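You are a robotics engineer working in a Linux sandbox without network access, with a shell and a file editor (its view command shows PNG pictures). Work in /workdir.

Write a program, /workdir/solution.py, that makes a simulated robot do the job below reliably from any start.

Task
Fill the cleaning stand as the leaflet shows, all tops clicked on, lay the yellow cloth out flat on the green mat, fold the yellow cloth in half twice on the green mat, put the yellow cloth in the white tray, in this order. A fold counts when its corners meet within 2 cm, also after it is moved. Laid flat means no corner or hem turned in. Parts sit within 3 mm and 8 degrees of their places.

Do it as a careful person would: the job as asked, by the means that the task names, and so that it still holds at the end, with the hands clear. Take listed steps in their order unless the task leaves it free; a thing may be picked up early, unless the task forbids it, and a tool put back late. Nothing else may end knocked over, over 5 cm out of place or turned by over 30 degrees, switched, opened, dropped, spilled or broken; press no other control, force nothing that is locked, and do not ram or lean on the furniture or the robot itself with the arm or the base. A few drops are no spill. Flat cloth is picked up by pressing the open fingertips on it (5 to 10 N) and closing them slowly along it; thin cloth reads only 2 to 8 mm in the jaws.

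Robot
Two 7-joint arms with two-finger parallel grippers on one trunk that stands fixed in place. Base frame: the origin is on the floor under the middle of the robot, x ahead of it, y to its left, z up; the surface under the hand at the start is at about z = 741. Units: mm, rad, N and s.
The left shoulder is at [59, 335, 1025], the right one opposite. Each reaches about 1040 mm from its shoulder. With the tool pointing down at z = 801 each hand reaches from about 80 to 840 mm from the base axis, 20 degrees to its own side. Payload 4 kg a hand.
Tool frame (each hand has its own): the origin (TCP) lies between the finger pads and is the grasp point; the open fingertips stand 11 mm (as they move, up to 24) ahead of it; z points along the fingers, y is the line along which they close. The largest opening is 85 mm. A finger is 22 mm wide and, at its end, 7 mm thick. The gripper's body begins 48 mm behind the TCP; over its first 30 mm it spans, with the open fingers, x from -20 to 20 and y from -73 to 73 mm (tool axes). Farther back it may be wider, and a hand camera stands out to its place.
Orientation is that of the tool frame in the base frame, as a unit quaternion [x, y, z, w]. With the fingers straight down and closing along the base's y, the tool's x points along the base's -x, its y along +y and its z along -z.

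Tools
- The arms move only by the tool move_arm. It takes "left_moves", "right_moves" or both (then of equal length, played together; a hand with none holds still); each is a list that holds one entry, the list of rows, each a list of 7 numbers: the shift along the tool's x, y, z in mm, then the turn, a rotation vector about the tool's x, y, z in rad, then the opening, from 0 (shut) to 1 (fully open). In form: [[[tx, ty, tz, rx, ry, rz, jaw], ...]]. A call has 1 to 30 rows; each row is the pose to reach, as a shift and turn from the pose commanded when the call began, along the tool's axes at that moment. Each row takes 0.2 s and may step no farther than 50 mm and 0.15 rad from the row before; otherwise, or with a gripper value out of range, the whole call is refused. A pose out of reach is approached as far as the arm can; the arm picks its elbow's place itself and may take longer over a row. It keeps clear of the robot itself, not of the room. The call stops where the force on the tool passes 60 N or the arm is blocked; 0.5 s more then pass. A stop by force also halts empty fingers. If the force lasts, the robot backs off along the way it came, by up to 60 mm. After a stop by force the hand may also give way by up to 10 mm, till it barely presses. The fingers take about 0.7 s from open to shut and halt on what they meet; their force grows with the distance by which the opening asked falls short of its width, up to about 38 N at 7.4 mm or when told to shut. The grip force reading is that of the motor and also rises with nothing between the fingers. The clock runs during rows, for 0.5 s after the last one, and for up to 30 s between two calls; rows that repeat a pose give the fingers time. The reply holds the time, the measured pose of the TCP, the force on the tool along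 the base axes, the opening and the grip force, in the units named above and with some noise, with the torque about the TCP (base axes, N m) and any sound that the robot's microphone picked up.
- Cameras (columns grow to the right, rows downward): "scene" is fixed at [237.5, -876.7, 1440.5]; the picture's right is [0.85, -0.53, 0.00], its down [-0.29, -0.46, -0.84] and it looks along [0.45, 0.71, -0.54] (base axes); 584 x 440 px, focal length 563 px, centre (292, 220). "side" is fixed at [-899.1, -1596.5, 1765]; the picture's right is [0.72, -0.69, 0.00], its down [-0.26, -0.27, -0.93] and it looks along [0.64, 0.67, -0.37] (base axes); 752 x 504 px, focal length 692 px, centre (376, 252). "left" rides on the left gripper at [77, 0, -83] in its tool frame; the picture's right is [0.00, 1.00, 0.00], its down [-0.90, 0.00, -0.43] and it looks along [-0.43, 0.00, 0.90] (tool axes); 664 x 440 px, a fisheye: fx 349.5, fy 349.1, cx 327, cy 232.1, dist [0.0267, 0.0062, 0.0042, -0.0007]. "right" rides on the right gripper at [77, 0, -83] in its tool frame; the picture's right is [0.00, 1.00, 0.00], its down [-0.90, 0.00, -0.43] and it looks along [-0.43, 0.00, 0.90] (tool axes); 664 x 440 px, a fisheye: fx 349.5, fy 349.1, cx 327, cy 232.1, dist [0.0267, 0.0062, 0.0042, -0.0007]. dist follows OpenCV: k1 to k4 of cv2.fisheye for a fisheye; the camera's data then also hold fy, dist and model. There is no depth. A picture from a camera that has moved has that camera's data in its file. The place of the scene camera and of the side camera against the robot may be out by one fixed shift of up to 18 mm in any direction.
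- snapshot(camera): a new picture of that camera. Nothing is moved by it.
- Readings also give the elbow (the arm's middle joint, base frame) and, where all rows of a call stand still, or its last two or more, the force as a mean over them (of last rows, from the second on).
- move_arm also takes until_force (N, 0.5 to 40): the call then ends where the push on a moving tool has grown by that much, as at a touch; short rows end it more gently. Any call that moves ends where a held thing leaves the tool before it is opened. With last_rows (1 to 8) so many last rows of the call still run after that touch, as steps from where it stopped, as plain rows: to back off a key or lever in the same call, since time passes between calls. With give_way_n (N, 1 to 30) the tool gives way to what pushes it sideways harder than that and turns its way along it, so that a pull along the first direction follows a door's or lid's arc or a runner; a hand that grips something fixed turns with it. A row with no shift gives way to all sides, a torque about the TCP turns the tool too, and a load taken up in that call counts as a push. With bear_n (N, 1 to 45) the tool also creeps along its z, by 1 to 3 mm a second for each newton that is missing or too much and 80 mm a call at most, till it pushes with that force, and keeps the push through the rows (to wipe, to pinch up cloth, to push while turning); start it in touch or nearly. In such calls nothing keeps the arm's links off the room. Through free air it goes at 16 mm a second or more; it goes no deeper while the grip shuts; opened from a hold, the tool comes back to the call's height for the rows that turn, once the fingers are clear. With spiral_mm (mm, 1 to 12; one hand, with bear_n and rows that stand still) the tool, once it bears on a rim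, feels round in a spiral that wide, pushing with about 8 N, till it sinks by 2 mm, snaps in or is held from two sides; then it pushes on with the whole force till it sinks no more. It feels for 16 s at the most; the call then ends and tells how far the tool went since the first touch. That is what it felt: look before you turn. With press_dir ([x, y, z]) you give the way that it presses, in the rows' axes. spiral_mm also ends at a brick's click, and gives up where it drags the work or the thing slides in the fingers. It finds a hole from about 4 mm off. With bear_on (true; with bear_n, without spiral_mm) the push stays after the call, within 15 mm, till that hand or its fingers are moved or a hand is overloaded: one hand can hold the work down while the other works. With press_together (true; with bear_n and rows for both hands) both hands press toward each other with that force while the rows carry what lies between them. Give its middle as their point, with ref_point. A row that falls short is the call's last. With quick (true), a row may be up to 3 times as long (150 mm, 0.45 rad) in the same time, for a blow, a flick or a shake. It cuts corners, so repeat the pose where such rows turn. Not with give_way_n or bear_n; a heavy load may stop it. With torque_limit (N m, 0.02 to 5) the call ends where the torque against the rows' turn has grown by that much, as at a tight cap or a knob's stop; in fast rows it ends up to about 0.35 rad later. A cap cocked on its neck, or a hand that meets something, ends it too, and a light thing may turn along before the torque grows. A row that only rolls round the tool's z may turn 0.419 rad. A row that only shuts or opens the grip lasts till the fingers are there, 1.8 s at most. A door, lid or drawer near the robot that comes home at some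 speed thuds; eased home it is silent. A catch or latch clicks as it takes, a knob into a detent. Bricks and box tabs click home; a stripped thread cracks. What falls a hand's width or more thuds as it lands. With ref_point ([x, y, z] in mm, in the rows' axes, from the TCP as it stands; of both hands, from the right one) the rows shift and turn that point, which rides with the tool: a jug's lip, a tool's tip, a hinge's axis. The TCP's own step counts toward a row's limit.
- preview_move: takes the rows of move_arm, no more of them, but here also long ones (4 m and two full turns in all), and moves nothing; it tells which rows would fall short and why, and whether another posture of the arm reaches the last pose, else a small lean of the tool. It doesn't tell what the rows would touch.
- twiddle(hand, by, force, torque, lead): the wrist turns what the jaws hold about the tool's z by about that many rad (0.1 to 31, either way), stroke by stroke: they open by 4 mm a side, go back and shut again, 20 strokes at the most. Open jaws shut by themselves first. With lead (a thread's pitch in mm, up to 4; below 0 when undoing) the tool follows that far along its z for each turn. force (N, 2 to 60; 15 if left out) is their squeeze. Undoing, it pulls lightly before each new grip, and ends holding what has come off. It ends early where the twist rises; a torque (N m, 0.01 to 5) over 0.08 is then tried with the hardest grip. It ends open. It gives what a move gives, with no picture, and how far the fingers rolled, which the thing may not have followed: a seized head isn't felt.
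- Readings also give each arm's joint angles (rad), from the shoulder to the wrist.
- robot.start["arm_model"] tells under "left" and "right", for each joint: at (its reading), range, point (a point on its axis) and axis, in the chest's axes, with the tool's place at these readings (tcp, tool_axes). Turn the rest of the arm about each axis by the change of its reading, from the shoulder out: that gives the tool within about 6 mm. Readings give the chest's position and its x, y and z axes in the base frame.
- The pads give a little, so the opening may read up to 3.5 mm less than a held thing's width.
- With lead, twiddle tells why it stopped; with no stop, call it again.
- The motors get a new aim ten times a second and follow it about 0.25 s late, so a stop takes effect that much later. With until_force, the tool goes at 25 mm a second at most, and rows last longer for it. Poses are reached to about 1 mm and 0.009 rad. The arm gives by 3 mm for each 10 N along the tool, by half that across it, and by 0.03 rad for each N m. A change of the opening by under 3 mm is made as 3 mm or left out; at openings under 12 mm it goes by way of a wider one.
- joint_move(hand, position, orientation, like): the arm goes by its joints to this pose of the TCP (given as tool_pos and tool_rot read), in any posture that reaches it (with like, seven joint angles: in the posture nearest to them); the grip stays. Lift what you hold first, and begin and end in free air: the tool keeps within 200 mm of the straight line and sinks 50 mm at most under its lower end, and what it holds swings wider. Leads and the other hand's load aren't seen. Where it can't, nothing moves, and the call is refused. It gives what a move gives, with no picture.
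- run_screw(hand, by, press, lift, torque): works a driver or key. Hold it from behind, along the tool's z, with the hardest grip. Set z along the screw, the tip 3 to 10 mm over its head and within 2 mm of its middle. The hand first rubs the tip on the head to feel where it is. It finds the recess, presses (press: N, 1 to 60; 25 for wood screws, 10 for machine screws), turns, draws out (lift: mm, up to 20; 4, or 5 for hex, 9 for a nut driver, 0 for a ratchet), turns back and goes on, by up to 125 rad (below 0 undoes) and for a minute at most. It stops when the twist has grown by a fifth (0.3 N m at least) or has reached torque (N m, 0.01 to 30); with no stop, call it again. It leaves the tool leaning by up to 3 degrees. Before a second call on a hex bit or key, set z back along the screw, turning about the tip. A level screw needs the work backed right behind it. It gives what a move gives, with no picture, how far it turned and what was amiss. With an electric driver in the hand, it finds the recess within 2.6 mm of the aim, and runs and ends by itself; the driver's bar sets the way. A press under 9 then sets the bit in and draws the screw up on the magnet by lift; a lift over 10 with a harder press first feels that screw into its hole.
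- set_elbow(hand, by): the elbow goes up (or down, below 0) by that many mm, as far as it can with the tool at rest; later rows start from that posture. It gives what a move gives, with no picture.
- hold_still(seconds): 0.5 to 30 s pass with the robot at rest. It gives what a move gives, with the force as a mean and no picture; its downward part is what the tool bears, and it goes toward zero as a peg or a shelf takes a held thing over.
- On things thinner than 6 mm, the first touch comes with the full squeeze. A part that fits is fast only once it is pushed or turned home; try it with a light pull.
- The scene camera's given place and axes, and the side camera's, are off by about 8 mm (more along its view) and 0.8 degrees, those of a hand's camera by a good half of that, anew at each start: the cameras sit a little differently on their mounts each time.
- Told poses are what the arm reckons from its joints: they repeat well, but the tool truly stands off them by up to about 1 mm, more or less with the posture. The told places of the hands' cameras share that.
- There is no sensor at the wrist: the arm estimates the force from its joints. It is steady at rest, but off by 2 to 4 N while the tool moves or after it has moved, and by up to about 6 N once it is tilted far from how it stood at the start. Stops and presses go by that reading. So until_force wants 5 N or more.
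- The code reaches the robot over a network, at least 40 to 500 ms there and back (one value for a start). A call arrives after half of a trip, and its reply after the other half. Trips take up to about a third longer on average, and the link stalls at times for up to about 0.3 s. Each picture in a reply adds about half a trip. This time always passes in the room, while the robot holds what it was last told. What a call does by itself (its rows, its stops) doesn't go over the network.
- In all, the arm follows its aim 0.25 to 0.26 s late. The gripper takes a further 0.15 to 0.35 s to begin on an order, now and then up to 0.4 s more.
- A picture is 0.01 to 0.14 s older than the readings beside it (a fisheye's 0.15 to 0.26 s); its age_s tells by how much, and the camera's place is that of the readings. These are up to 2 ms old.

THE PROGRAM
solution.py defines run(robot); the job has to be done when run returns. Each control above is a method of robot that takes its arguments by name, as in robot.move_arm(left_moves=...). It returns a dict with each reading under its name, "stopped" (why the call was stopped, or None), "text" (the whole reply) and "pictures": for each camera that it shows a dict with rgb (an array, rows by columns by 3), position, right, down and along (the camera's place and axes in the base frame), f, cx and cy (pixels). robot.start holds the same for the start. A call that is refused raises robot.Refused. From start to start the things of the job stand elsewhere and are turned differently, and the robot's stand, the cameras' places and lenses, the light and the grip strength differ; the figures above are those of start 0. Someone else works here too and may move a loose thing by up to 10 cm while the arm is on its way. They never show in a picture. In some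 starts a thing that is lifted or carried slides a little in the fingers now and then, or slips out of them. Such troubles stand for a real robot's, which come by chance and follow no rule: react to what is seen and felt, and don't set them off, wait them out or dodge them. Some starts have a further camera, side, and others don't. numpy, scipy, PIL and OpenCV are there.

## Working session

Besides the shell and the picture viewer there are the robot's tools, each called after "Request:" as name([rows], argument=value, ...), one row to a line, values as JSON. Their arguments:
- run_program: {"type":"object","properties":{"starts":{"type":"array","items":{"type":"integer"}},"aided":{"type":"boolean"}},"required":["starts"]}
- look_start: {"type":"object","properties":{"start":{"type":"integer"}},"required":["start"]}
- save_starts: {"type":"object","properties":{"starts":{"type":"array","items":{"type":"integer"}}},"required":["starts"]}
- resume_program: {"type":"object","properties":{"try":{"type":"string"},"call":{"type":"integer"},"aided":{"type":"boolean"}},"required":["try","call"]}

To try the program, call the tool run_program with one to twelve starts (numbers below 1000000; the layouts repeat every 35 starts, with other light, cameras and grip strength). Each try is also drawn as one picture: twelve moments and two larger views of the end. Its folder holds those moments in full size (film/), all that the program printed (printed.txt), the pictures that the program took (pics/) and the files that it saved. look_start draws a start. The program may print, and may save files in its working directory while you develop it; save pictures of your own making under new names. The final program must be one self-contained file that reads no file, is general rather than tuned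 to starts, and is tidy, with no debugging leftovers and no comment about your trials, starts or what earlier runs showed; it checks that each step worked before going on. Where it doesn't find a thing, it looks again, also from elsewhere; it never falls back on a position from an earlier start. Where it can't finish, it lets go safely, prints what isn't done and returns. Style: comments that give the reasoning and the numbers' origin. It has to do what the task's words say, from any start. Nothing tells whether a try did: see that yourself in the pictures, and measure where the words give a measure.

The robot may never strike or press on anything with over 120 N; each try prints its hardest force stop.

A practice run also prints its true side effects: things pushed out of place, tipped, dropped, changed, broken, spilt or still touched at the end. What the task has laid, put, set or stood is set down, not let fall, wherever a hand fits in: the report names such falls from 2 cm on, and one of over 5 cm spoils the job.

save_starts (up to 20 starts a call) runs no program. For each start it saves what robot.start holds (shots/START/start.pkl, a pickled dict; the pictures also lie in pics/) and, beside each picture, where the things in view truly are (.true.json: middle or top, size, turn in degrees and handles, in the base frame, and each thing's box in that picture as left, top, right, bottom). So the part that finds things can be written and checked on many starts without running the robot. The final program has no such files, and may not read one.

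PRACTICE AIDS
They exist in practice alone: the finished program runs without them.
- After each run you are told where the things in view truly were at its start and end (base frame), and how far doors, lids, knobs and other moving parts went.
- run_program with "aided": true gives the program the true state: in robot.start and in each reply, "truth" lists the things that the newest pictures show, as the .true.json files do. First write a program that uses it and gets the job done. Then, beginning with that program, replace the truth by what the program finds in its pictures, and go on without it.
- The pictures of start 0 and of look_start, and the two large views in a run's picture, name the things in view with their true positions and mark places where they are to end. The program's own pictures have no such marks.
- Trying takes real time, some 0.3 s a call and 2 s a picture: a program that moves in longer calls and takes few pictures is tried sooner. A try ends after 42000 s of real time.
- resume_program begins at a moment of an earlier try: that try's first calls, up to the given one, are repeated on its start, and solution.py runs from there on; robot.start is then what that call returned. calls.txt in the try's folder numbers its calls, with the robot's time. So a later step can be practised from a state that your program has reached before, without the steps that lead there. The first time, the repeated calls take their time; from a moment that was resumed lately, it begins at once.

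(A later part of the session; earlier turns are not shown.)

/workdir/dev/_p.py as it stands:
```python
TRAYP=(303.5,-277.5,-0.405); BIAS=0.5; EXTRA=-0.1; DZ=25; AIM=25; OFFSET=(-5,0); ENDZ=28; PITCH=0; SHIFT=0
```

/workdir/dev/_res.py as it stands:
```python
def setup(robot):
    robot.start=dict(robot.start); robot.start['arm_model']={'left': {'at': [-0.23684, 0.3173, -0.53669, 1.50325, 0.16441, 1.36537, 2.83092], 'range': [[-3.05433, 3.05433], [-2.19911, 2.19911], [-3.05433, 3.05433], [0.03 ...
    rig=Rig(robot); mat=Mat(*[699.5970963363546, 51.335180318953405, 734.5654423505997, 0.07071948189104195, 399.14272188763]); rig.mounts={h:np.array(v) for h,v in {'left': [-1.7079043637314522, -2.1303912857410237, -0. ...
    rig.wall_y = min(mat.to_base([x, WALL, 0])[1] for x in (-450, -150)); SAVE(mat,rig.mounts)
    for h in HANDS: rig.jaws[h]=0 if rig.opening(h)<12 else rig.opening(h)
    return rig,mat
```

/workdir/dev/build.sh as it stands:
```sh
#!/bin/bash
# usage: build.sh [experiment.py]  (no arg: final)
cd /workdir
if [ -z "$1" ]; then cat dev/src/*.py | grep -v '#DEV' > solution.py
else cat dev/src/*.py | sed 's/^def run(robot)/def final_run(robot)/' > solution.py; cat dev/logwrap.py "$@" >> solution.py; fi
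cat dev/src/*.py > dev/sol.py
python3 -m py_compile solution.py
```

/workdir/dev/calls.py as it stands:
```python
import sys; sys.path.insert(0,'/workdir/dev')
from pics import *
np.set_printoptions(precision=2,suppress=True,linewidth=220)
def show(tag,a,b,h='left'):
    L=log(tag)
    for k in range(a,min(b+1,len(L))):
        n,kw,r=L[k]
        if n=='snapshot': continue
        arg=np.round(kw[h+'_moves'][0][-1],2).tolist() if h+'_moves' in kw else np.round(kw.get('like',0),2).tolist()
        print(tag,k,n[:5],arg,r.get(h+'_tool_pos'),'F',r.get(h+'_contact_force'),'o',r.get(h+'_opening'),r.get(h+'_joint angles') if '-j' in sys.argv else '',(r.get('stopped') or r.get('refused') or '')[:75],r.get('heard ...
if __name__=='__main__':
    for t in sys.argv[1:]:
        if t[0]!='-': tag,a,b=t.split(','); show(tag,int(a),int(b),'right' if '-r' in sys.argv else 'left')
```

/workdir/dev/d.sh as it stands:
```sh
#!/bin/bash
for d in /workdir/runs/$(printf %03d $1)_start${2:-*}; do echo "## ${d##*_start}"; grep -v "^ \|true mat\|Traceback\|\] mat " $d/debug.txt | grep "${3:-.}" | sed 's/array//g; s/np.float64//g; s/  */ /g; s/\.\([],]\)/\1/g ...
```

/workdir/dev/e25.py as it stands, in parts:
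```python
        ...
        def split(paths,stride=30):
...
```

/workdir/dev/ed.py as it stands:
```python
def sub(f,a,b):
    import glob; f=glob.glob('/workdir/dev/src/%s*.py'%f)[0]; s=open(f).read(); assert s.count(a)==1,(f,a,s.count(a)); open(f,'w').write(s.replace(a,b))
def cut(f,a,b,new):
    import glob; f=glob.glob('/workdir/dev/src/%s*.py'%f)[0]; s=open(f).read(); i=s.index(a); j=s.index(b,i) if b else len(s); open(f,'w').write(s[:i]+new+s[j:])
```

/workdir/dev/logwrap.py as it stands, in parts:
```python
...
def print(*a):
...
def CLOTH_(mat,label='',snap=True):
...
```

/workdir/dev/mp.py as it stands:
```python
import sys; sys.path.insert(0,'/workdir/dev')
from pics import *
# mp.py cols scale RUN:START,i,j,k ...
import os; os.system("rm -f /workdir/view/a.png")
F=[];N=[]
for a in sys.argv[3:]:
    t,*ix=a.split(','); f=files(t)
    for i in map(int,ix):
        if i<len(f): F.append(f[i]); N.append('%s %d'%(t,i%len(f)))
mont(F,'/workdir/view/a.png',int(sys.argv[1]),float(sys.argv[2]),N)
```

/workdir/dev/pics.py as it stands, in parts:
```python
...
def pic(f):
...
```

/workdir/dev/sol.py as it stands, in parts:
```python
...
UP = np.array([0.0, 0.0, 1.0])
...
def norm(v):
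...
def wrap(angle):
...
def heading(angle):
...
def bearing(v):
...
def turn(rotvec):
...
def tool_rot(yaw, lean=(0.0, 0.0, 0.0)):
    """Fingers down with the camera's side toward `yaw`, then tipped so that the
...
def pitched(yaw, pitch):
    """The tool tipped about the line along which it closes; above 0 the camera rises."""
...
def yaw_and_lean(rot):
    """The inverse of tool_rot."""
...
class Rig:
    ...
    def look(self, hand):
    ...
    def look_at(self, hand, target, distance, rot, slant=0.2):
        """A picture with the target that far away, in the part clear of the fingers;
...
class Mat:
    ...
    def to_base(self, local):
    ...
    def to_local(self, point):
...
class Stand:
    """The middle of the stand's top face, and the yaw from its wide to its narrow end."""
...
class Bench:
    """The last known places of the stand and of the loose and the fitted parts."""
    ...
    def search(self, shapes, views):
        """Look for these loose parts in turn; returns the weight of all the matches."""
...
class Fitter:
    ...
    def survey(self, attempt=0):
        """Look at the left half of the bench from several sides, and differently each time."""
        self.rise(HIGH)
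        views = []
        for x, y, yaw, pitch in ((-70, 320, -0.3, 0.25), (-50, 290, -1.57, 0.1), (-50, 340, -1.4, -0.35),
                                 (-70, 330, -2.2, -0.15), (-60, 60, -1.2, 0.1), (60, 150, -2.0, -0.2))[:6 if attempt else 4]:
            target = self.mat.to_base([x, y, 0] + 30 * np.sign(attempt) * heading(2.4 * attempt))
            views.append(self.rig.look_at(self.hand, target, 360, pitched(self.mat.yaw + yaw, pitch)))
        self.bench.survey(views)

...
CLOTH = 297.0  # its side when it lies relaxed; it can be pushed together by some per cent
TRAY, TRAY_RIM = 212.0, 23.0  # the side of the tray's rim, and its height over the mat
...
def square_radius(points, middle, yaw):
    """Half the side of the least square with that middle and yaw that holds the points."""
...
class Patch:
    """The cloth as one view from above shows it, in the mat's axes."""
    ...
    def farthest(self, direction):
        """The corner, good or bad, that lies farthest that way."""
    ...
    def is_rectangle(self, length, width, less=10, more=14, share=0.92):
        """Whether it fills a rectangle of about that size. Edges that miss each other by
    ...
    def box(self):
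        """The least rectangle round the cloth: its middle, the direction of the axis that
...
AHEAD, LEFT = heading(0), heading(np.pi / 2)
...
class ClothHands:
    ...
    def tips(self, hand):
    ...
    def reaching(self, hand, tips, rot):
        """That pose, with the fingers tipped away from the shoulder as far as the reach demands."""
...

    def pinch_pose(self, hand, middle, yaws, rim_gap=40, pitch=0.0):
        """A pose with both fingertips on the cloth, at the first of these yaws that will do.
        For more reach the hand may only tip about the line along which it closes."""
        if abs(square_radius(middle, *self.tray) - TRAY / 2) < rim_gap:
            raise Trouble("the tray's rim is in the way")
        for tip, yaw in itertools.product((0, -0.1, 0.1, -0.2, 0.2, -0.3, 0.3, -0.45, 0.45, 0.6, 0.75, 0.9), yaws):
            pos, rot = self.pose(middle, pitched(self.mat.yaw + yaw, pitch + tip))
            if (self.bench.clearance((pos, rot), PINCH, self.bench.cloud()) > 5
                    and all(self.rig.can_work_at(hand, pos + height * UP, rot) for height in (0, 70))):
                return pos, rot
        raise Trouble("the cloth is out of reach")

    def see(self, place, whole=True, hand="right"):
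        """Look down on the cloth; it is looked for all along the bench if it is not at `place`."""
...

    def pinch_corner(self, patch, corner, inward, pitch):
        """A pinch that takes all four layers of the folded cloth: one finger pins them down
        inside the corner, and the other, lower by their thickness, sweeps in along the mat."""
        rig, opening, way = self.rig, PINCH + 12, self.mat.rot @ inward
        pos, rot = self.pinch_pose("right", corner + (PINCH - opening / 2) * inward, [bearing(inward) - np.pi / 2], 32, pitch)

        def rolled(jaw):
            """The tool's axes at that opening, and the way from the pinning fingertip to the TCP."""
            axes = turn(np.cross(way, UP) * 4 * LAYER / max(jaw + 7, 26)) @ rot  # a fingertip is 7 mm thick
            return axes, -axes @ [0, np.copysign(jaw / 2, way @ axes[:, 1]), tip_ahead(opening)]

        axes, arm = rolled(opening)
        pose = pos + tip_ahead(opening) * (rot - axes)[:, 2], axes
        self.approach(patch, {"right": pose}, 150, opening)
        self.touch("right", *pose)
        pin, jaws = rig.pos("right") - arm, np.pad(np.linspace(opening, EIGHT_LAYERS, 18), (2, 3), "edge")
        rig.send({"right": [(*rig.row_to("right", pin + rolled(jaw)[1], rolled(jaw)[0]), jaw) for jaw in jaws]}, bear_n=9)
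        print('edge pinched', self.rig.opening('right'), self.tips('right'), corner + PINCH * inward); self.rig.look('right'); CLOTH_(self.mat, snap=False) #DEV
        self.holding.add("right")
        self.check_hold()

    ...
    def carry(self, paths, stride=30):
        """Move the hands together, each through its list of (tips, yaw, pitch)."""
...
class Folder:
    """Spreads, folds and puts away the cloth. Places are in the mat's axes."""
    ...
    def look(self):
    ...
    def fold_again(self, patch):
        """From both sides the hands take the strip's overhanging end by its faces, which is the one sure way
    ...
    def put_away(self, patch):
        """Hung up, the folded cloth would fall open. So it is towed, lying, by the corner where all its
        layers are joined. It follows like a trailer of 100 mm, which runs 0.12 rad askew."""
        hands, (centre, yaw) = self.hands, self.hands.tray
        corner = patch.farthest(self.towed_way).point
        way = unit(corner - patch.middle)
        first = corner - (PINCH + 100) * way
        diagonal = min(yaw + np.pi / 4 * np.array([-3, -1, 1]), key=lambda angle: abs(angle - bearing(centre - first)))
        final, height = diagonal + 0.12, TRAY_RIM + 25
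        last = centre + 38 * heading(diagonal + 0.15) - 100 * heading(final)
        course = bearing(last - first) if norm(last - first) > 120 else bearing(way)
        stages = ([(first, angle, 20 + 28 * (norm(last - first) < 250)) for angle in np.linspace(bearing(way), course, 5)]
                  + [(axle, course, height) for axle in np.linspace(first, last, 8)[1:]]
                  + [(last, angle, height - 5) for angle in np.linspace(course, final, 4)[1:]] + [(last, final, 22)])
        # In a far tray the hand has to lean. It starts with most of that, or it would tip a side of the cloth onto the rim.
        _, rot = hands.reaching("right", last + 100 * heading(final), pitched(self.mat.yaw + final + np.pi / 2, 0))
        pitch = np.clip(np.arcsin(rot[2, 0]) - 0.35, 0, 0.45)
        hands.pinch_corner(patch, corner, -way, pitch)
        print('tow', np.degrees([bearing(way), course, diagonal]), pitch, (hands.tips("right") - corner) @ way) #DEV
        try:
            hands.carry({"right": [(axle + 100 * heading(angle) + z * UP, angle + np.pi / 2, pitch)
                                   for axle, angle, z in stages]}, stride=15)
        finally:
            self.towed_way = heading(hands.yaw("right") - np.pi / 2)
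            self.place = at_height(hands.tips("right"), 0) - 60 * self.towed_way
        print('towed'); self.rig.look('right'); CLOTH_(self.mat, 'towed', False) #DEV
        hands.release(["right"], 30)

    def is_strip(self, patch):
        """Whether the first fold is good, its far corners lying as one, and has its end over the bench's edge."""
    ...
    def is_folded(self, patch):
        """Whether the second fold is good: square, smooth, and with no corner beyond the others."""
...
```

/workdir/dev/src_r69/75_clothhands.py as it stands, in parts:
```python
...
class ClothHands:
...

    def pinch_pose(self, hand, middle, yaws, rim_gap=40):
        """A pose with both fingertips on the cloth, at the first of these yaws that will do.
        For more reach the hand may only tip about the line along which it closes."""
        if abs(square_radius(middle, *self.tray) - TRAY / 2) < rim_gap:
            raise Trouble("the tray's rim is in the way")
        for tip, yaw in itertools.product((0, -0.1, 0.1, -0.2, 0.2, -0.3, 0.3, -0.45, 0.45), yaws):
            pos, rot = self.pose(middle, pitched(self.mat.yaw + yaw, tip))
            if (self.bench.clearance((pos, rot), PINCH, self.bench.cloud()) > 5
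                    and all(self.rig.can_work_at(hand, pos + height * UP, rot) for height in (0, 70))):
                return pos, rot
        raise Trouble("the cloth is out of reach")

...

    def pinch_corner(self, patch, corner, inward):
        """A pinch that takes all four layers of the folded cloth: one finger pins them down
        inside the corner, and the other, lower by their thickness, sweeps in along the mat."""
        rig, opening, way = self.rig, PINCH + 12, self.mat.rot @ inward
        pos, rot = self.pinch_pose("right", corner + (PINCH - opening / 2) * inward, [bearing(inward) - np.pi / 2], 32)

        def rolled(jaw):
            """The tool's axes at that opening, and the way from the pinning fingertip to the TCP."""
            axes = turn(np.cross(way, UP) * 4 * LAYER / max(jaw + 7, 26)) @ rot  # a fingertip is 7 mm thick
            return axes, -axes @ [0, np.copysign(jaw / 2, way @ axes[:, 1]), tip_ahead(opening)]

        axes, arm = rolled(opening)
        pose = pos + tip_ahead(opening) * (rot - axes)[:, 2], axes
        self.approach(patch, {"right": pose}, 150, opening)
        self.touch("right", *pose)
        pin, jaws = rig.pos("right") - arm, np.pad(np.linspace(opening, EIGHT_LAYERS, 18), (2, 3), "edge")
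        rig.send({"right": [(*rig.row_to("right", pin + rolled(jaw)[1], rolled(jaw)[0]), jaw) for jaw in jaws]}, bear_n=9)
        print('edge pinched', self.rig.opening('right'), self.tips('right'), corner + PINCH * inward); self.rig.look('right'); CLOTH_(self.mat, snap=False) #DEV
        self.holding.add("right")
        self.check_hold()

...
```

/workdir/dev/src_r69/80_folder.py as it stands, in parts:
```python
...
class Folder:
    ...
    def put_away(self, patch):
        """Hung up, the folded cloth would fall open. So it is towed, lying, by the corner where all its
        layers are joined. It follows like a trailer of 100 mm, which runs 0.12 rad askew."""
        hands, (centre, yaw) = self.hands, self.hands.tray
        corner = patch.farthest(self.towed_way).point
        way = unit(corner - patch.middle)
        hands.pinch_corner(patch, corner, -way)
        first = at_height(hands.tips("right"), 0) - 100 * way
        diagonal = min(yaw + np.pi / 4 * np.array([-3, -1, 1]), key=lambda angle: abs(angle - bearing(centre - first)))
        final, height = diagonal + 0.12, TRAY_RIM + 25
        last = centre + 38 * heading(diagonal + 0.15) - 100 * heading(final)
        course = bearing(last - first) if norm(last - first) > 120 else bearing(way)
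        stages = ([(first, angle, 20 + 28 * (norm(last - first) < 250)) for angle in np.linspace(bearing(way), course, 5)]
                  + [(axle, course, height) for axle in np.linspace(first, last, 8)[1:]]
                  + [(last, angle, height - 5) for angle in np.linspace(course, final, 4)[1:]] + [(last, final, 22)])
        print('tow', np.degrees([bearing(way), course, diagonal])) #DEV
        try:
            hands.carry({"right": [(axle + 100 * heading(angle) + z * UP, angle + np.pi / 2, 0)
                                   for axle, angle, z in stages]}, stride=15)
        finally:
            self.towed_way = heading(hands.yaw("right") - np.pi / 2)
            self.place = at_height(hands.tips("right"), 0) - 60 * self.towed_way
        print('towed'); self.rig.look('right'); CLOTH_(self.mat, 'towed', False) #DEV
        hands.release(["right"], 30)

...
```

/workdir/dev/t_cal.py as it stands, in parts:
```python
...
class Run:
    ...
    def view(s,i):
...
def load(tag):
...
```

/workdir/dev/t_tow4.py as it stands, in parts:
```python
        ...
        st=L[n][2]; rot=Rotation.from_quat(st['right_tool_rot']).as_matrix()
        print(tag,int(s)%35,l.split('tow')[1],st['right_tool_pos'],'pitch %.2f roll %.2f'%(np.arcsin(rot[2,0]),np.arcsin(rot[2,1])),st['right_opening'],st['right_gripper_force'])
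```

Request:
resume_program(try="075_start130", call=614, aided=true)

```text
start 130: the program ran to its end; ended at 1626 s after 44 calls; force stops 0; side effects: cl tray is still touched; cl cloth is still touched; picture: runs/084_start130/film.png
truly, at the start (base frame, mm): screen spray bottle middle [577.0, 452.0, 777.0], turned -69.0 degrees; dust blower bulb middle [643.0, 503.0, 774.0], turned 159.0 degrees; glue remover bottle middle [581.0, 504.0, 767.0], turned -66.0 degrees; swab tube middle [596.0, 287.0, 770.0], turned 99.0 degrees; lens brush middle [640.0, 390.0, 768.0], turned -78.0 degrees; spray cap middle [508.0, 492.0, 746.0], turned 171.0 degrees; blower nozzle middle [546.0, 401.0, 741.0], turned -166.0 degrees; dropper cap middle [543.0, 294.0, 742.0], turned 41.0 degrees; swab cap middle [674.0, 428.0, 742.0], turned -74.0 degrees; yellow cloth middle [638.0, -362.0, 752.0], its own corners [[722.0, -338.0, 734.0], [688.0, -415.0, 735.0], [544.0, -385.0, 741.0], [566.0, -260.0, 734.0]], 27% lying open; green mat top [699.0, 51.0, 735.0], turned -86.0 degrees; tray top [1023.0, -204.0, 737.0], turned -110.0 degrees; cleaning stand middle [746.0, 385.0, 748.0], turned -86.0 degrees
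truly, at the end (base frame, mm): screen spray bottle middle [740.0, 459.0, 785.0], turned -70.0 degrees; dust blower bulb middle [744.0, 406.0, 782.0], turned 121.0 degrees; glue remover bottle middle [747.0, 358.0, 775.0], turned -65.0 degrees; swab tube middle [751.0, 324.0, 778.0], turned 100.0 degrees; lens brush middle [752.0, 294.0, 776.0], turned -78.0 degrees; spray cap middle [740.0, 459.0, 820.0], turned 171.0 degrees; blower nozzle middle [744.0, 406.0, 835.0], turned -96.0 degrees; dropper cap middle [747.0, 358.0, 804.0], turned 78.0 degrees; swab cap middle [751.0, 324.0, 810.0], turned -142.0 degrees; yellow cloth middle [1018.0, -179.0, 757.0], its own corners [[950.0, -123.0, 739.0], [949.0, -124.0, 743.0], [948.0, -119.0, 742.0], [947.0, -126.0, 740.0]], 19% lying open; green mat top [699.0, 51.0, 735.0], turned -86.0 degrees; tray top [1027.0, -206.0, 737.0], turned -109.0 degrees; white tray middle [1027.0, -206.0, 746.0], turned -109.0 degrees; leaflet middle [1039.0, 207.0, 866.0], turned -83.0 degrees
  raise Trouble(f"a hand stays {miss:.0f} mm short of its aim")
<run_path>.Trouble: a hand stays 12 mm short of its aim

real 259 s;
```

```bash
cd /workdir; echo "TRAYP=(303.5,-277.5,-0.405); BIAS=0.5; EXTRA=-0.1; DZ=25; AIM=25; OFFSET=(-5,0); ENDZ=28; PITCH=0; SHIFT=0" > dev/_p.py; dev/res.sh 75:130 dev/_p.py dev/e26.py
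```

```text
(no output)
```

Request:
resume_program(try="075_start130", call=614, aided=true)

```text
start 130: the program ran to its end; ended at 1649 s after 53 calls; force stops 0; side effects: none; picture: runs/085_start130/film.png
truly, at the start (base frame, mm): screen spray bottle middle [577.0, 452.0, 777.0], turned -69.0 degrees; dust blower bulb middle [643.0, 503.0, 774.0], turned 159.0 degrees; glue remover bottle middle [581.0, 504.0, 767.0], turned -66.0 degrees; swab tube middle [596.0, 287.0, 770.0], turned 99.0 degrees; lens brush middle [640.0, 390.0, 768.0], turned -78.0 degrees; spray cap middle [508.0, 492.0, 746.0], turned 171.0 degrees; blower nozzle middle [546.0, 401.0, 741.0], turned -166.0 degrees; dropper cap middle [543.0, 294.0, 742.0], turned 41.0 degrees; swab cap middle [674.0, 428.0, 742.0], turned -74.0 degrees; yellow cloth middle [638.0, -362.0, 752.0], its own corners [[722.0, -338.0, 734.0], [688.0, -415.0, 735.0], [544.0, -385.0, 741.0], [566.0, -260.0, 734.0]], 27% lying open; green mat top [699.0, 51.0, 735.0], turned -86.0 degrees; tray top [1023.0, -204.0, 737.0], turned -110.0 degrees; cleaning stand middle [746.0, 385.0, 748.0], turned -86.0 degrees
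truly, at the end (base frame, mm): screen spray bottle middle [740.0, 459.0, 785.0], turned -70.0 degrees; dust blower bulb middle [744.0, 406.0, 782.0], turned 121.0 degrees; glue remover bottle middle [747.0, 358.0, 775.0], turned -65.0 degrees; swab tube middle [751.0, 324.0, 778.0], turned 100.0 degrees; lens brush middle [752.0, 294.0, 776.0], turned -78.0 degrees; spray cap middle [740.0, 459.0, 820.0], turned 171.0 degrees; blower nozzle middle [744.0, 406.0, 835.0], turned -96.0 degrees; dropper cap middle [747.0, 358.0, 804.0], turned 78.0 degrees; swab cap middle [751.0, 324.0, 810.0], turned -142.0 degrees; yellow cloth middle [1040.0, -218.0, 744.0], its own corners [[949.0, -188.0, 739.0], [949.0, -195.0, 744.0], [945.0, -185.0, 742.0], [948.0, -190.0, 740.0]], 25% lying open; green mat top [699.0, 51.0, 735.0], turned -86.0 degrees; tray top [1023.0, -204.0, 737.0], turned -110.0 degrees; white tray middle [1023.0, -204.0, 746.0], turned -110.0 degrees; teal mailer left inner wall middle [679.0, -564.0, 735.0], turned to 0.0 degrees (shut 90.0, open 0.0); leaflet middle [1039.0, 207.0, 866.0], turned -83.0 degrees; teal mailer left lid wing middle [887.0, -644.0, 735.0], turned to 0.0 degrees (shut 90.0, open 0.0)
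truly, parts that move: teal mailer left inner wall turns from 90 (shut) to 0 (open) degrees: 0 at the start, 0 to 0 on the way, 0 at the end; teal mailer left lid wing turns from 90 (shut) to 0 (open) degrees: 0 at the start, 0 to 0 on the way, 0 at the end; teal mailer left back ear turns from 90 (shut) to 0 (open) degrees: 0 at the start, 0 to 0 on the way, 0 at the end
real 291 s; SPREAD [1. 2. 4.] [ 31. -16.   0.] 10.954451150103333 [-0.26  0.87]
```

```bash
cd /workdir/dev; python3 cs.py 84; python3 cs.py 85; python3 mp.py 5 0.5 84:130,12,13,14,15,16 85:130,12,13,14,15,16
```

```text
130: .49#0 oh25/24 R(2,2,0.97,0) F3.1:1.8/2.7:3.1 .25#7 S9 R(2,4,0.97,0) E3.5 S8 EXC <run_path>.Trouble: a hand stays 12 mm short of its aim
130: .49#0 oh25/24 R(2,2,0.97,0) F3.1:1.7/2.7:3.0 .25#7 S10 R(2,4,0.97,0) E3.5 S10 .27#13 S11 R(23,3,0.90,0) in42 S11
```

View /workdir/view/a.png

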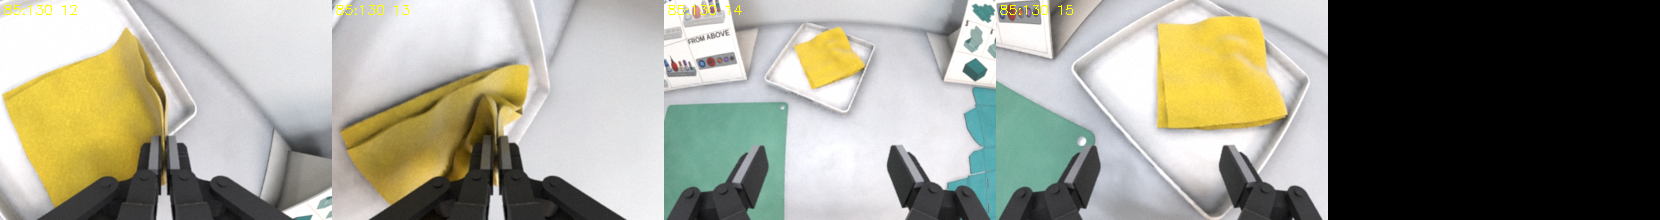

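```bash
cd /workdir/dev; python3 mp.py 3 0.7 84:130,10,11 85:130,10,11,12,13; python3 calls.py 84:130,39,45 | cut -c1-260
```

```text
84:130 39 move_ 0 [300.1, 300.5, 1029.9] F [1.2, 0.5, -1.4] o 84.6   
84:130 40 move_ 0 [300.0, 300.4, 1029.9] F [1.2, 0.4, -1.3] o 84.6   
84:130 42 move_ 0 [299.8, 300.5, 1029.9] F [1.3, 0.1, -0.8] o 84.6   
84:130 43 move_ 0 [299.7, 300.5, 1029.9] F [1.2, 0.1, -0.8] o 84.6   
84:130 44 move_ 0 [299.9, 300.5, 1029.9] F [1.3, 0.1, -0.9] o 84.6   
```

View /workdir/view/a.png

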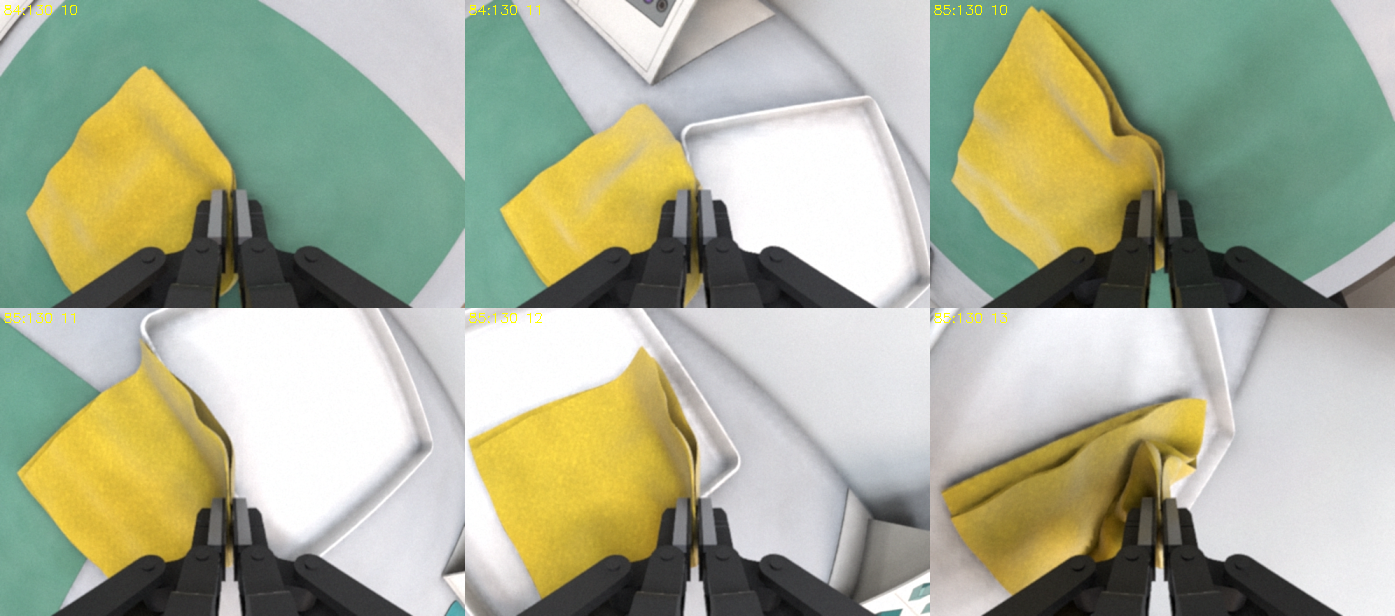

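```bash
cd /workdir/dev; cat > t_tow6.py <<'E'
from t_cal import *
import re,glob,pickle
sol.print=lambda *a:None
out=[]
for run in sys.argv[1:]:
  for d in sorted(glob.glob('/workdir/runs/%03d_start*'%int(run))):
    r,s=re.findall(r'(\d+)_start(\d+)',d)[0]; tag='%d:%s'%(int(r),s)
    D=open(d+'/debug.txt').read().split('\n')
    for k,l in enumerate(D):
        if '] tow [' not in l: continue
        a=np.array(re.search(r'tow \[(.*?)\]',l)[1].split(),float)
        j=next((i for i in range(k,len(D)) if '] patch' in D[i]),None)
        if not j: continue
        R=load(tag); P=Patch(R.view(int(re.match(r'\[\d+\|p(\d+)',D[j])[1])-1),R.mat)
        n=int(re.match(r'\[(\d+)',l)[1]); L=R.L
        while L[n+1][0]=='move_arm' and L[n+1][2]['right_opening']<12: n+=1
        rot=Rotation.from_quat(L[n][2]['right_tool_rot']).as_matrix()
        tr=[x for x in D[:k] if '] tray' in x][-1]; c=np.array(re.search(r'\(\[(.*?)\]',tr)[1].split(','),float)
        m,way=P.box()[:2]; dg=np.radians(a[2]); off=(m-c)@turn(UP*dg)
        out.append([int(s)%35,a[2]+7-a[1],*np.arcsin(rot[2,:2]),*off[:2],np.degrees(wrap(4*(bearing(way)-dg-np.pi/4))/4)])
O=np.array(sorted(out,key=lambda o:o[1])); pickle.dump(O,open('tow6.pkl','wb')); print(O)
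G=O[O[:,0]!=25]; A=np.column_stack([np.ones(len(G)),np.radians(G[:,1]),G[:,2:4]]); w=np.linalg.lstsq(A,G[:,4:],rcond=None)[0]; print(w.T,(A@w-G[:,4:]).std(0),G[:,4:].std(0))
E
python3 t_tow6.py 69 74 75
```

```text
[[  0.   -35.24   0.     0.    -5.65  -2.23   8.7 ]
 [ 17.   -32.21   0.54   0.14   1.57   4.91  13.14]
 [ 17.   -30.31   0.54   0.11  -0.13  15.19  -2.89]
 [ 25.   -22.81   0.8    0.37  18.19  39.79  -8.64]
 [ 25.   -22.75   0.95   0.26   3.82  36.29  11.77]
 [ 29.     8.55   0.03   0.03 -16.6   -9.77   7.61]
 [ 29.     8.88   0.02   0.03 -13.14 -13.07  12.64]
 [ 21.    10.27   0.32   0.31  -8.41 -10.7    7.41]
 [ 21.    10.58   0.32   0.3   -1.51  12.64  -5.36]
 [ 33.    13.64   0.19   0.23  -9.43 -12.16  11.74]
 [  3.    17.34   0.27   0.27  -3.23   7.95  -6.63]
 [  7.    17.82   0.    -0.    -1.77  -3.27   7.  ]
 [ 32.    19.29   0.24   0.26  -3.28  11.42  -6.38]
 [  8.    22.3    0.19   0.25   0.34   8.04  -8.61]
 [  8.    23.02   0.2    0.26   2.38   3.27  -2.36]
 [ 27.    23.97   0.05   0.06  -4.87   0.29   3.16]
 [ 20.    24.9    0.13   0.18  -1.42  -6.92   6.98]
 [ 18.    29.52   0.16   0.45   4.44  10.71  -9.69]
 [ 15.    35.4    0.02   0.04  -9.79 -19.89  13.21]
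 [  6.    35.83  -0.    -0.    -1.54   0.19  -2.1 ]
 [  1.    39.96   0.15   0.66   7.66  -3.37  -3.87]
 [ 28.    42.79   0.13   0.26  -1.43  -0.9    1.92]
 [ 34.    44.25   0.08   0.19 -17.67  -1.21  -4.07]
 [ 34.    44.45   0.08   0.19   1.09   3.91  -3.56]
 [ 16.    46.06  -0.    -0.    -6.17 -16.29   8.89]
 [ 23.    52.63  -0.    -0.     0.47   0.61  -4.78]
 [ 23.    52.91   0.    -0.     0.2   -7.23   4.33]
 [ 19.    53.9    0.03   0.26   6.54   8.9  -10.94]
 [  2.    54.62   0.07   0.51  13.18   3.99 -18.21]
 [ 14.    55.55  -0.01   0.    -1.91   0.88  -9.16]
 [ 14.    56.22   0.     0.01  -5.82 -17.37  10.25]]
[[ -8.49   4.24   7.92  17.07]
 [ -7.38   1.21  28.51  11.93]
 [  9.26  -8.41  -9.19 -21.18]] [5.51 7.74 6.49] [6.66 9.28 8.38]
```

```bash
cd /workdir/dev; python3 calls.py 84:130,39,45 -r -j | cut -c1-300; python3 - <<'E'
from t_cal import *
R=load('84:130')
for n,kw,r in R.L[39:]:
    if 'right_tool_pos' in r:
        rot=Rotation.from_quat(r['right_tool_rot']).as_matrix(); p=np.array(r['right_tool_pos']); print(R.mat.to_local(p+24*rot[:,2]),np.arcsin(rot[2,:2]),len(kw['right_moves'][0]),np.round(kw['right_moves'][0][-1],2),r['text'][:150].replace('\n',' '))
E
```

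```text
84:130 39 move_ [105.55, -105.36, 55.94, 0.86, -0.11, -1.43, 0.06] [777.5, -28.9, 783.7] F [-0.8, 1.4, -3.4] o 3.1 [-0.126, 1.358, -1.098, 1.028, 0.979, 0.709, 0.253]  
84:130 40 move_ [11.27, 175.31, -21.69, -0.1, 0.14, -0.07, 0.06] [919.6, -131.5, 807.0] F [-1.3, 0.3, -1.3] o 3.1 [-0.096, 1.527, -1.295, 0.412, 0.843, 0.88, 0.878]  
84:130 42 move_ [-24.14, 138.08, 18.31, -0.61, 0.66, -0.43, 0.06] [1024.7, -214.4, 801.5] F [-0.6, -2.1, 3.1] o 3.1 [-0.049, 1.873, -2.517, 0.031, 0.668, 0.627, 2.67]  
84:130 43 move_ [-9.7, -0.32, 3.87, -0.08, 0.07, -0.04, 0.06] [1025.2, -214.2, 802.2] F [-1.5, -0.8, 3.8] o 3.1 [-0.04, 1.868, -2.538, 0.005, 0.649, 0.637, 2.712]  
84:130 44 move_ [-10.2, -0.96, 3.34, -0.06, 0.07, -0.03, 0.06] [1024.7, -213.4, 803.5] F [2.8, -2.2, 5.6] o 3.1 [-0.04, 1.873, -2.546, 0.01, 0.639, 0.641, 2.735]  
[ 80.54 -75.02  29.31] [ 0.6 -0. ] 30 [ 105.55 -105.36   55.94    0.86   -0.11   -1.43    0.06] time_s: 1611.8 left_tool_pos: [300.1, 300.5, 1029.9] left_tool_rot: [1.0, 0.001, 0.001, 0.0] left_contact_force: [1.2, 0.5, -1.4] left_ft_torque: [0.0
[ 218.45 -186.8    54.82] [0.73 0.12] 27 [ 11.27 175.31 -21.69  -0.1    0.14  -0.07   0.06] time_s: 1618.0 left_tool_pos: [300.0, 300.4, 1029.9] left_tool_rot: [1.0, 0.001, 0.001, 0.0] left_contact_force: [1.2, 0.4, -1.3] left_mean force: [1.
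[ 326.53 -276.56   65.39] [0.85 0.71] 20 [-24.14 138.08  18.31  -0.61   0.66  -0.43   0.06] time_s: 1624.0 left_tool_pos: [299.8, 300.5, 1029.9] left_tool_rot: [1.0, 0.001, 0.001, 0.0] left_contact_force: [1.3, 0.1, -0.8] left_ft_torque: [0.0
[ 327.14 -276.54   66.35] [0.85 0.72] 4 [-9.7  -0.32  3.87 -0.08  0.07 -0.04  0.06] time_s: 1625.1 left_tool_pos: [299.7, 300.5, 1029.9] left_tool_rot: [1.0, 0.001, 0.001, 0.0] left_contact_force: [1.2, 0.1, -0.8] left_ft_torque: [0.0
[ 326.69 -275.66   67.92] [0.85 0.72] 4 [-10.2   -0.96   3.34  -0.06   0.07  -0.03   0.06] time_s: 1626.2 left_tool_pos: [299.9, 300.5, 1029.9] left_tool_rot: [1.0, 0.001, 0.001, 0.0] left_contact_force: [1.3, 0.1, -0.9] left_ft_torque: [0.0
```

```bash
cd /workdir/dev; python3 - <<'E'
from ed import *
sub('80','''        final, height = diagonal + 0.12, TRAY_RIM + 25
        last = centre + 38 * heading(diagonal + 0.15) - 100 * heading(final)
''','''        final, height, end = diagonal + 0.12, TRAY_RIM + 30, centre + 41 * heading(diagonal + 0.27)
        # In a far tray the hand has to lean, and the cloth then lies farther out. That leaves room to spare the arm's reach.
        lean = yaw_and_lean(hands.reaching("right", end, tool_rot(0))[1])[1] @ self.mat.rot
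        last = end - 60 * norm(lean) * lean - 100 * heading(final)
''')
cut('80','''        # In a far tray the hand has to lean. It starts''','''        finally:
            self.towed_way''','''        hands.pinch_corner(patch, corner, -way)
        print('tow', np.degrees([bearing(way), course, diagonal]), lean, (hands.tips("right") - corner) @ way) #DEV
        try:
            hands.carry({"right": [(axle + 100 * heading(angle) + z * UP, angle + np.pi / 2, 0)
                                   for axle, angle, z in stages]}, stride=8)  # any faster, the rim shifts the layers
''')
sub('75','def pinch_corner(self, patch, corner, inward, pitch):','def pinch_corner(self, patch, corner, inward):')
sub('75','[bearing(inward) - np.pi / 2], 32, pitch)','[bearing(inward) - np.pi / 2], 32)')
sub('75','yaws, rim_gap=40, pitch=0.0):','yaws, rim_gap=40):')
sub('75','''        for tip, yaw in itertools.product(''','''        for pitch, yaw in itertools.product(''')
sub('75','pitched(self.mat.yaw + yaw, pitch + tip))','pitched(self.mat.yaw + yaw, pitch))')
E
sed -n '/def put_away/,/def is_strip/p' src/80_*.py; cat > e27.py <<'E'
def main(robot):
    rig,mat=setup(robot); B=Bench(mat); B.stand=Stand(mat.to_base([70,330,28]),mat.yaw-np.pi/2); F=Folder(rig,B); H=F.hands
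    H.tray=(np.array([*TRAYP[:2],0.]),TRAYP[2]); F.folds=2
    if FOLD: F.place=np.array([-125,-30,0.]); P=F.look(); F.is_strip(P); F.fold_again(P); P=F.look(); F.is_folded(P)
    else: P=Patch(rig.look('right'),mat); CLOTH_(mat,snap=False)
    F.towed_way=-AHEAD-LEFT; F.put_away(P)
    P=H.see(F.place); P.is_rectangle(CLOTH/2,CLOTH/2); print('in tray', square_radius(P.outline, *H.tray) - TRAY / 2)
    c=P.farthest(-F.towed_way).tip
    rig.look_at('right',mat.to_base(c+30*F.towed_way),190,pitched(mat.yaw+bearing(F.towed_way),0.8),0.36)
    c=CLOTH_(mat,snap=False); R=turn(UP*(bearing(F.towed_way)+np.radians(126))); print('SPREAD',((c[1]+c[2]-c[0]-c[3])/2@R).round(),(P.middle-H.tray[0]).round(),max(norm(a-b) for a in c for b in c))
E
cd ..; echo "TRAYP=(303.5,-277.5,-0.405); FOLD=1" > dev/_p.py; dev/res.sh 75:130 dev/_p.py dev/e27.py
```

```text
    def put_away(self, patch):
        """Hung up, the folded cloth would fall open. So it is towed, lying, by the corner where all its
        layers are joined. It follows like a trailer of 100 mm, which runs 0.12 rad askew."""
        hands, (centre, yaw) = self.hands, self.hands.tray
        corner = patch.farthest(self.towed_way).point
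        way = unit(corner - patch.middle)
        first = corner - (PINCH + 100) * way
        diagonal = min(yaw + np.pi / 4 * np.array([-3, -1, 1]), key=lambda angle: abs(angle - bearing(centre - first)))
        final, height, end = diagonal + 0.12, TRAY_RIM + 30, centre + 41 * heading(diagonal + 0.27)
        # In a far tray the hand has to lean, and the cloth then lies farther out. That leaves room to spare the arm's reach.
        lean = yaw_and_lean(hands.reaching("right", end, tool_rot(0))[1])[1] @ self.mat.rot
        last = end - 60 * norm(lean) * lean - 100 * heading(final)
        course = bearing(last - first) if norm(last - first) > 120 else bearing(way)
        stages = ([(first, angle, 20 + 28 * (norm(last - first) < 250)) for angle in np.linspace(bearing(way), course, 5)]
                  + [(axle, course, height) for axle in np.linspace(first, last, 8)[1:]]
                  + [(last, angle, height - 5) for angle in np.linspace(course, final, 4)[1:]] + [(last, final, 22)])
        hands.pinch_corner(patch, corner, -way)
        print('tow', np.degrees([bearing(way), course, diagonal]), lean, (hands.tips("right") - corner) @ way) #DEV
        try:
            hands.carry({"right": [(axle + 100 * heading(angle) + z * UP, angle + np.pi / 2, 0)
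                                   for axle, angle, z in stages]}, stride=8)  # any faster, the rim shifts the layers
        finally:
            self.towed_way = heading(hands.yaw("right") - np.pi / 2)
            self.place = at_height(hands.tips("right"), 0) - 60 * self.towed_way
        print('towed'); self.rig.look('right'); CLOTH_(self.mat, 'towed', False) #DEV
        hands.release(["right"], 30)

    def is_strip(self, patch):
```

Request:
resume_program(try="075_start130", call=614, aided=true)

```text
start 130: the program ran to its end; ended at 1640 s after 50 calls; force stops 0; side effects: none; picture: runs/086_start130/film.png
truly, at the start (base frame, mm): screen spray bottle middle [577.0, 452.0, 777.0], turned -69.0 degrees; dust blower bulb middle [643.0, 503.0, 774.0], turned 159.0 degrees; glue remover bottle middle [581.0, 504.0, 767.0], turned -66.0 degrees; swab tube middle [596.0, 287.0, 770.0], turned 99.0 degrees; lens brush middle [640.0, 390.0, 768.0], turned -78.0 degrees; spray cap middle [508.0, 492.0, 746.0], turned 171.0 degrees; blower nozzle middle [546.0, 401.0, 741.0], turned -166.0 degrees; dropper cap middle [543.0, 294.0, 742.0], turned 41.0 degrees; swab cap middle [674.0, 428.0, 742.0], turned -74.0 degrees; yellow cloth middle [638.0, -362.0, 752.0], its own corners [[722.0, -338.0, 734.0], [688.0, -415.0, 735.0], [544.0, -385.0, 741.0], [566.0, -260.0, 734.0]], 27% lying open; green mat top [699.0, 51.0, 735.0], turned -86.0 degrees; tray top [1023.0, -204.0, 737.0], turned -110.0 degrees; cleaning stand middle [746.0, 385.0, 748.0], turned -86.0 degrees
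truly, at the end (base frame, mm): screen spray bottle middle [740.0, 459.0, 785.0], turned -70.0 degrees; dust blower bulb middle [744.0, 406.0, 782.0], turned 121.0 degrees; glue remover bottle middle [747.0, 358.0, 775.0], turned -65.0 degrees; swab tube middle [751.0, 324.0, 778.0], turned 100.0 degrees; lens brush middle [752.0, 294.0, 776.0], turned -78.0 degrees; spray cap middle [740.0, 459.0, 820.0], turned 171.0 degrees; blower nozzle middle [744.0, 406.0, 835.0], turned -96.0 degrees; dropper cap middle [747.0, 358.0, 804.0], turned 78.0 degrees; swab cap middle [751.0, 324.0, 810.0], turned -142.0 degrees; yellow cloth middle [995.0, -201.0, 742.0], its own corners [[961.0, -106.0, 740.0], [964.0, -114.0, 744.0], [967.0, -105.0, 742.0], [959.0, -108.0, 742.0]], 27% lying open; green mat top [699.0, 51.0, 735.0], turned -86.0 degrees; tray top [1023.0, -204.0, 737.0], turned -110.0 degrees; white tray middle [1023.0, -204.0, 746.0], turned -110.0 degrees; teal mailer left inner wall middle [679.0, -564.0, 735.0], turned to 0.0 degrees (shut 90.0, open 0.0); leaflet middle [1039.0, 207.0, 866.0], turned -83.0 degrees
truly, parts that move: teal mailer left lid wing turns from 90 (shut) to 0 (open) degrees: 0 at the start, 0 to 0 on the way, 0 at the end; teal mailer left inner wall turns from 90 (shut) to 0 (open) degrees: 0 at the start, 0 to 0 on the way, 0 at the end; teal mailer left back ear turns from 90 (shut) to 0 (open) degrees: 0 at the start, 0 to 0 on the way, 0 at the end
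real 238 s; SPREAD [-0. -6.  2.] [-20.   3.   0.] 9.695359714832659
```

```bash
cd /workdir/dev; python3 cs.py 86; python3 mp.py 4 0.6 86:130,10,11,12,13
```

```text
130: .49#0 oh25/24 R(2,2,0.97,0) F3.1:2.2/2.7:2.8 .25#7 S8 R(2,4,0.97,0) E5.1 S7 .25#11 S10 R(7,2,0.93,0) in-11 S10
```

View /workdir/view/a.png

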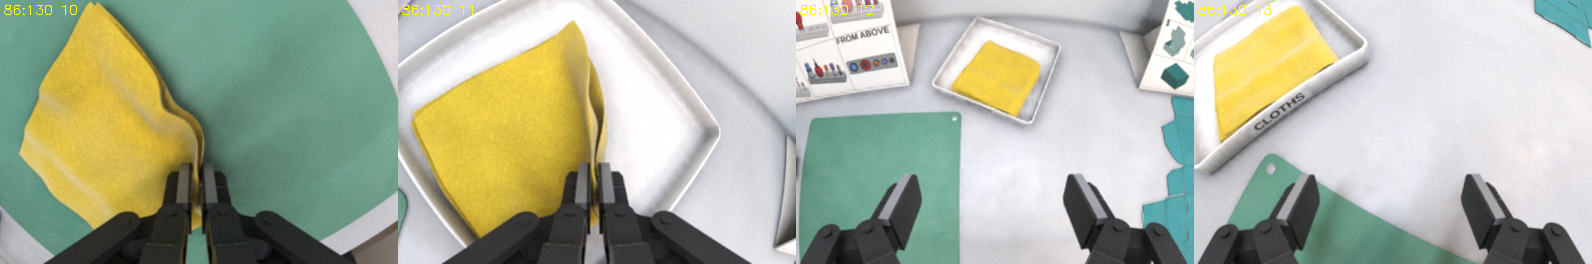

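```bash
cd /workdir/dev; sed -n '/^def sliding/,$p' src/45_*.py; ./d.sh 86 130 'patch'
```

```text
def sliding(part):
    """The freedoms of a part that rests on a level surface."""
    return np.diag([1, 1, 1, 0, 0, 2 / part.shape.height])[[0, 1, 5] if part.lying else [0, 1]]


def bench_grid(mat, pitch):
    """Points over the part of the bench where parts can be, as a picture's rows and columns."""
    x, y = np.meshgrid(np.arange(BENCH_FRONT, LEAFLET + 20, pitch), np.arange(-mat.half, BENCH_LEFT + 4, pitch))
    return mat.to_base(np.dstack([x, y, np.full_like(x, -MAT_THICKNESS)]))


def seen_from_above(views, images, unknown, grid):
    """The mean of what the views show at each grid point; 0 where none sees it."""
    total, count = 0.0, 0.0
    for view, image, mask in zip(views, images, unknown):
        pixels = view.project(grid)
        weight = view.inside(pixels) * sample((~mask).astype(np.float32), pixels)
        total, count = total + weight * sample(image, pixels), count + weight
    return (total / np.maximum(count, min(len(views), 2))).astype(np.float32)


def off_bench(view, mat):
    pixels = np.dstack(np.indices(view.value.shape)[::-1])
    x = mat.to_local(view.on_plane(pixels, mat.z + 10))[..., 0]
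    return (x < BENCH_FRONT - 5) | (x > LEAFLET + 30)


def search_part(shape, views, unknown, mat):
    """Look for a loose part anywhere, standing or lying. Returns it, or None, and the weight
    of the match. Which end of a cap is open takes a closer look."""
    if shape is NOZZLE:  # the robot's own foot, seen past the bench's edge, is black too
        unknown = [mask | off_bench(view, mat) for view, mask in zip(views, unknown)]
    matcher = Matcher(shape, views, unknown)
    marks = [np.maximum(paint_map(view, shape.mark_paint), 0) for view in views]
    ground = bench_grid(mat, 2.0)
    lying = [heading(yaw) * np.cos(shape.rest_pitch) + UP * np.sin(shape.rest_pitch)
             for yaw in np.arange(16) * np.pi / 8]
    found = []
    for axes in ([UP], lying[:8], lying[8:]):
        models = [Part(shape, np.zeros(3), axis).resting_on(0) for axis in axes]
        # Spots where the views agree that the telling paint is at the height it would have.
        grid = ground + UP * models[0].at(shape.mark_height)[2]
        heat = cv2.GaussianBlur(seen_from_above(views, marks, unknown, grid), (0, 0), shape.radius / 2.5)
        peaks = heat * (heat == cv2.dilate(heat, disc(6)))
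        spots = ground.reshape(-1, 3)[np.argsort(-peaks, axis=None)[:4]]
        for spot in spots:
            trials = [model.moved(spot - model.at(shape.mark_height)).resting_on(mat.ground(spot)) for model in models]
            if len(trials) == 1:  # a ring of paint shows on the near side only, off the axis
                trials = [trials[0].moved([x, y, 0]) for x, y in itertools.product(range(-15, 16, 3), repeat=2)]
            best = trials[int(np.argmax(matcher.rate(trials, shape.coarse)[0]))]
            found.append(matcher.settle(best, sliding(best), (4.0, 1.5)))
    found.sort(key=lambda fit: -fit[1])
    part, weight, share = max((matcher.settle(part, sliding(part)) for part, _, _ in found[:4]), key=lambda fit: fit[1])
    print('search', shape.name, 'share %.2f' % share, ERR(part)) #DEV
    return (part.resting_on(mat.ground(part.middle)), weight) if share > 0.4 else (None, 0.0)


def right_way_round(part, view):
    """The part, reversed if it is a cap and the view shows its mouth at the other end."""
    facing = unit(view.pos - part.middle) @ part.axis
    if part.shape not in CAPS or abs(facing) < 0.3:
        return part
    # A mouth is dark within a lighter rim. A lid's edge may catch the light too, but not on
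    # the side that is turned away from the camera.
    end, aside = part.at(part.shape.height * (facing > 0)), unit(np.cross(part.axis, view.pos - part.middle))
    arc = np.array([turn(part.axis * angle) @ aside for angle in np.linspace(0.5, np.pi - 0.5, 11)])
    radii = part.shape.radius * np.linspace(0, 1, 21)[:, None, None]
    vivid = sample(view.value * view.saturation, view.project(end + radii * arc)).mean(axis=1)
    is_open = vivid[:10].min() < 0.86 * vivid[14:].max()
    print('mouth %.2f %.2f' % (vivid[:10].min() / vivid[14:].max(), facing), ERR(part)) #DEV
    return part.reversed() if is_open == (facing > 0) else part
## 130
[5|p1] patch True 0.49 box [295. 151] [148. 286. 147. 290] [0.9 0.5 0.2 0.4]
[30|p8] patch True 0.25 box [150. 153] [155. 150. 152. 146] [0.5 0.3 0.6 0.3]
[47|p12] patch True 0.25 box [155. 150] [151. 142. 137. 153] [0.7 0.2 0.9 0.5]
```

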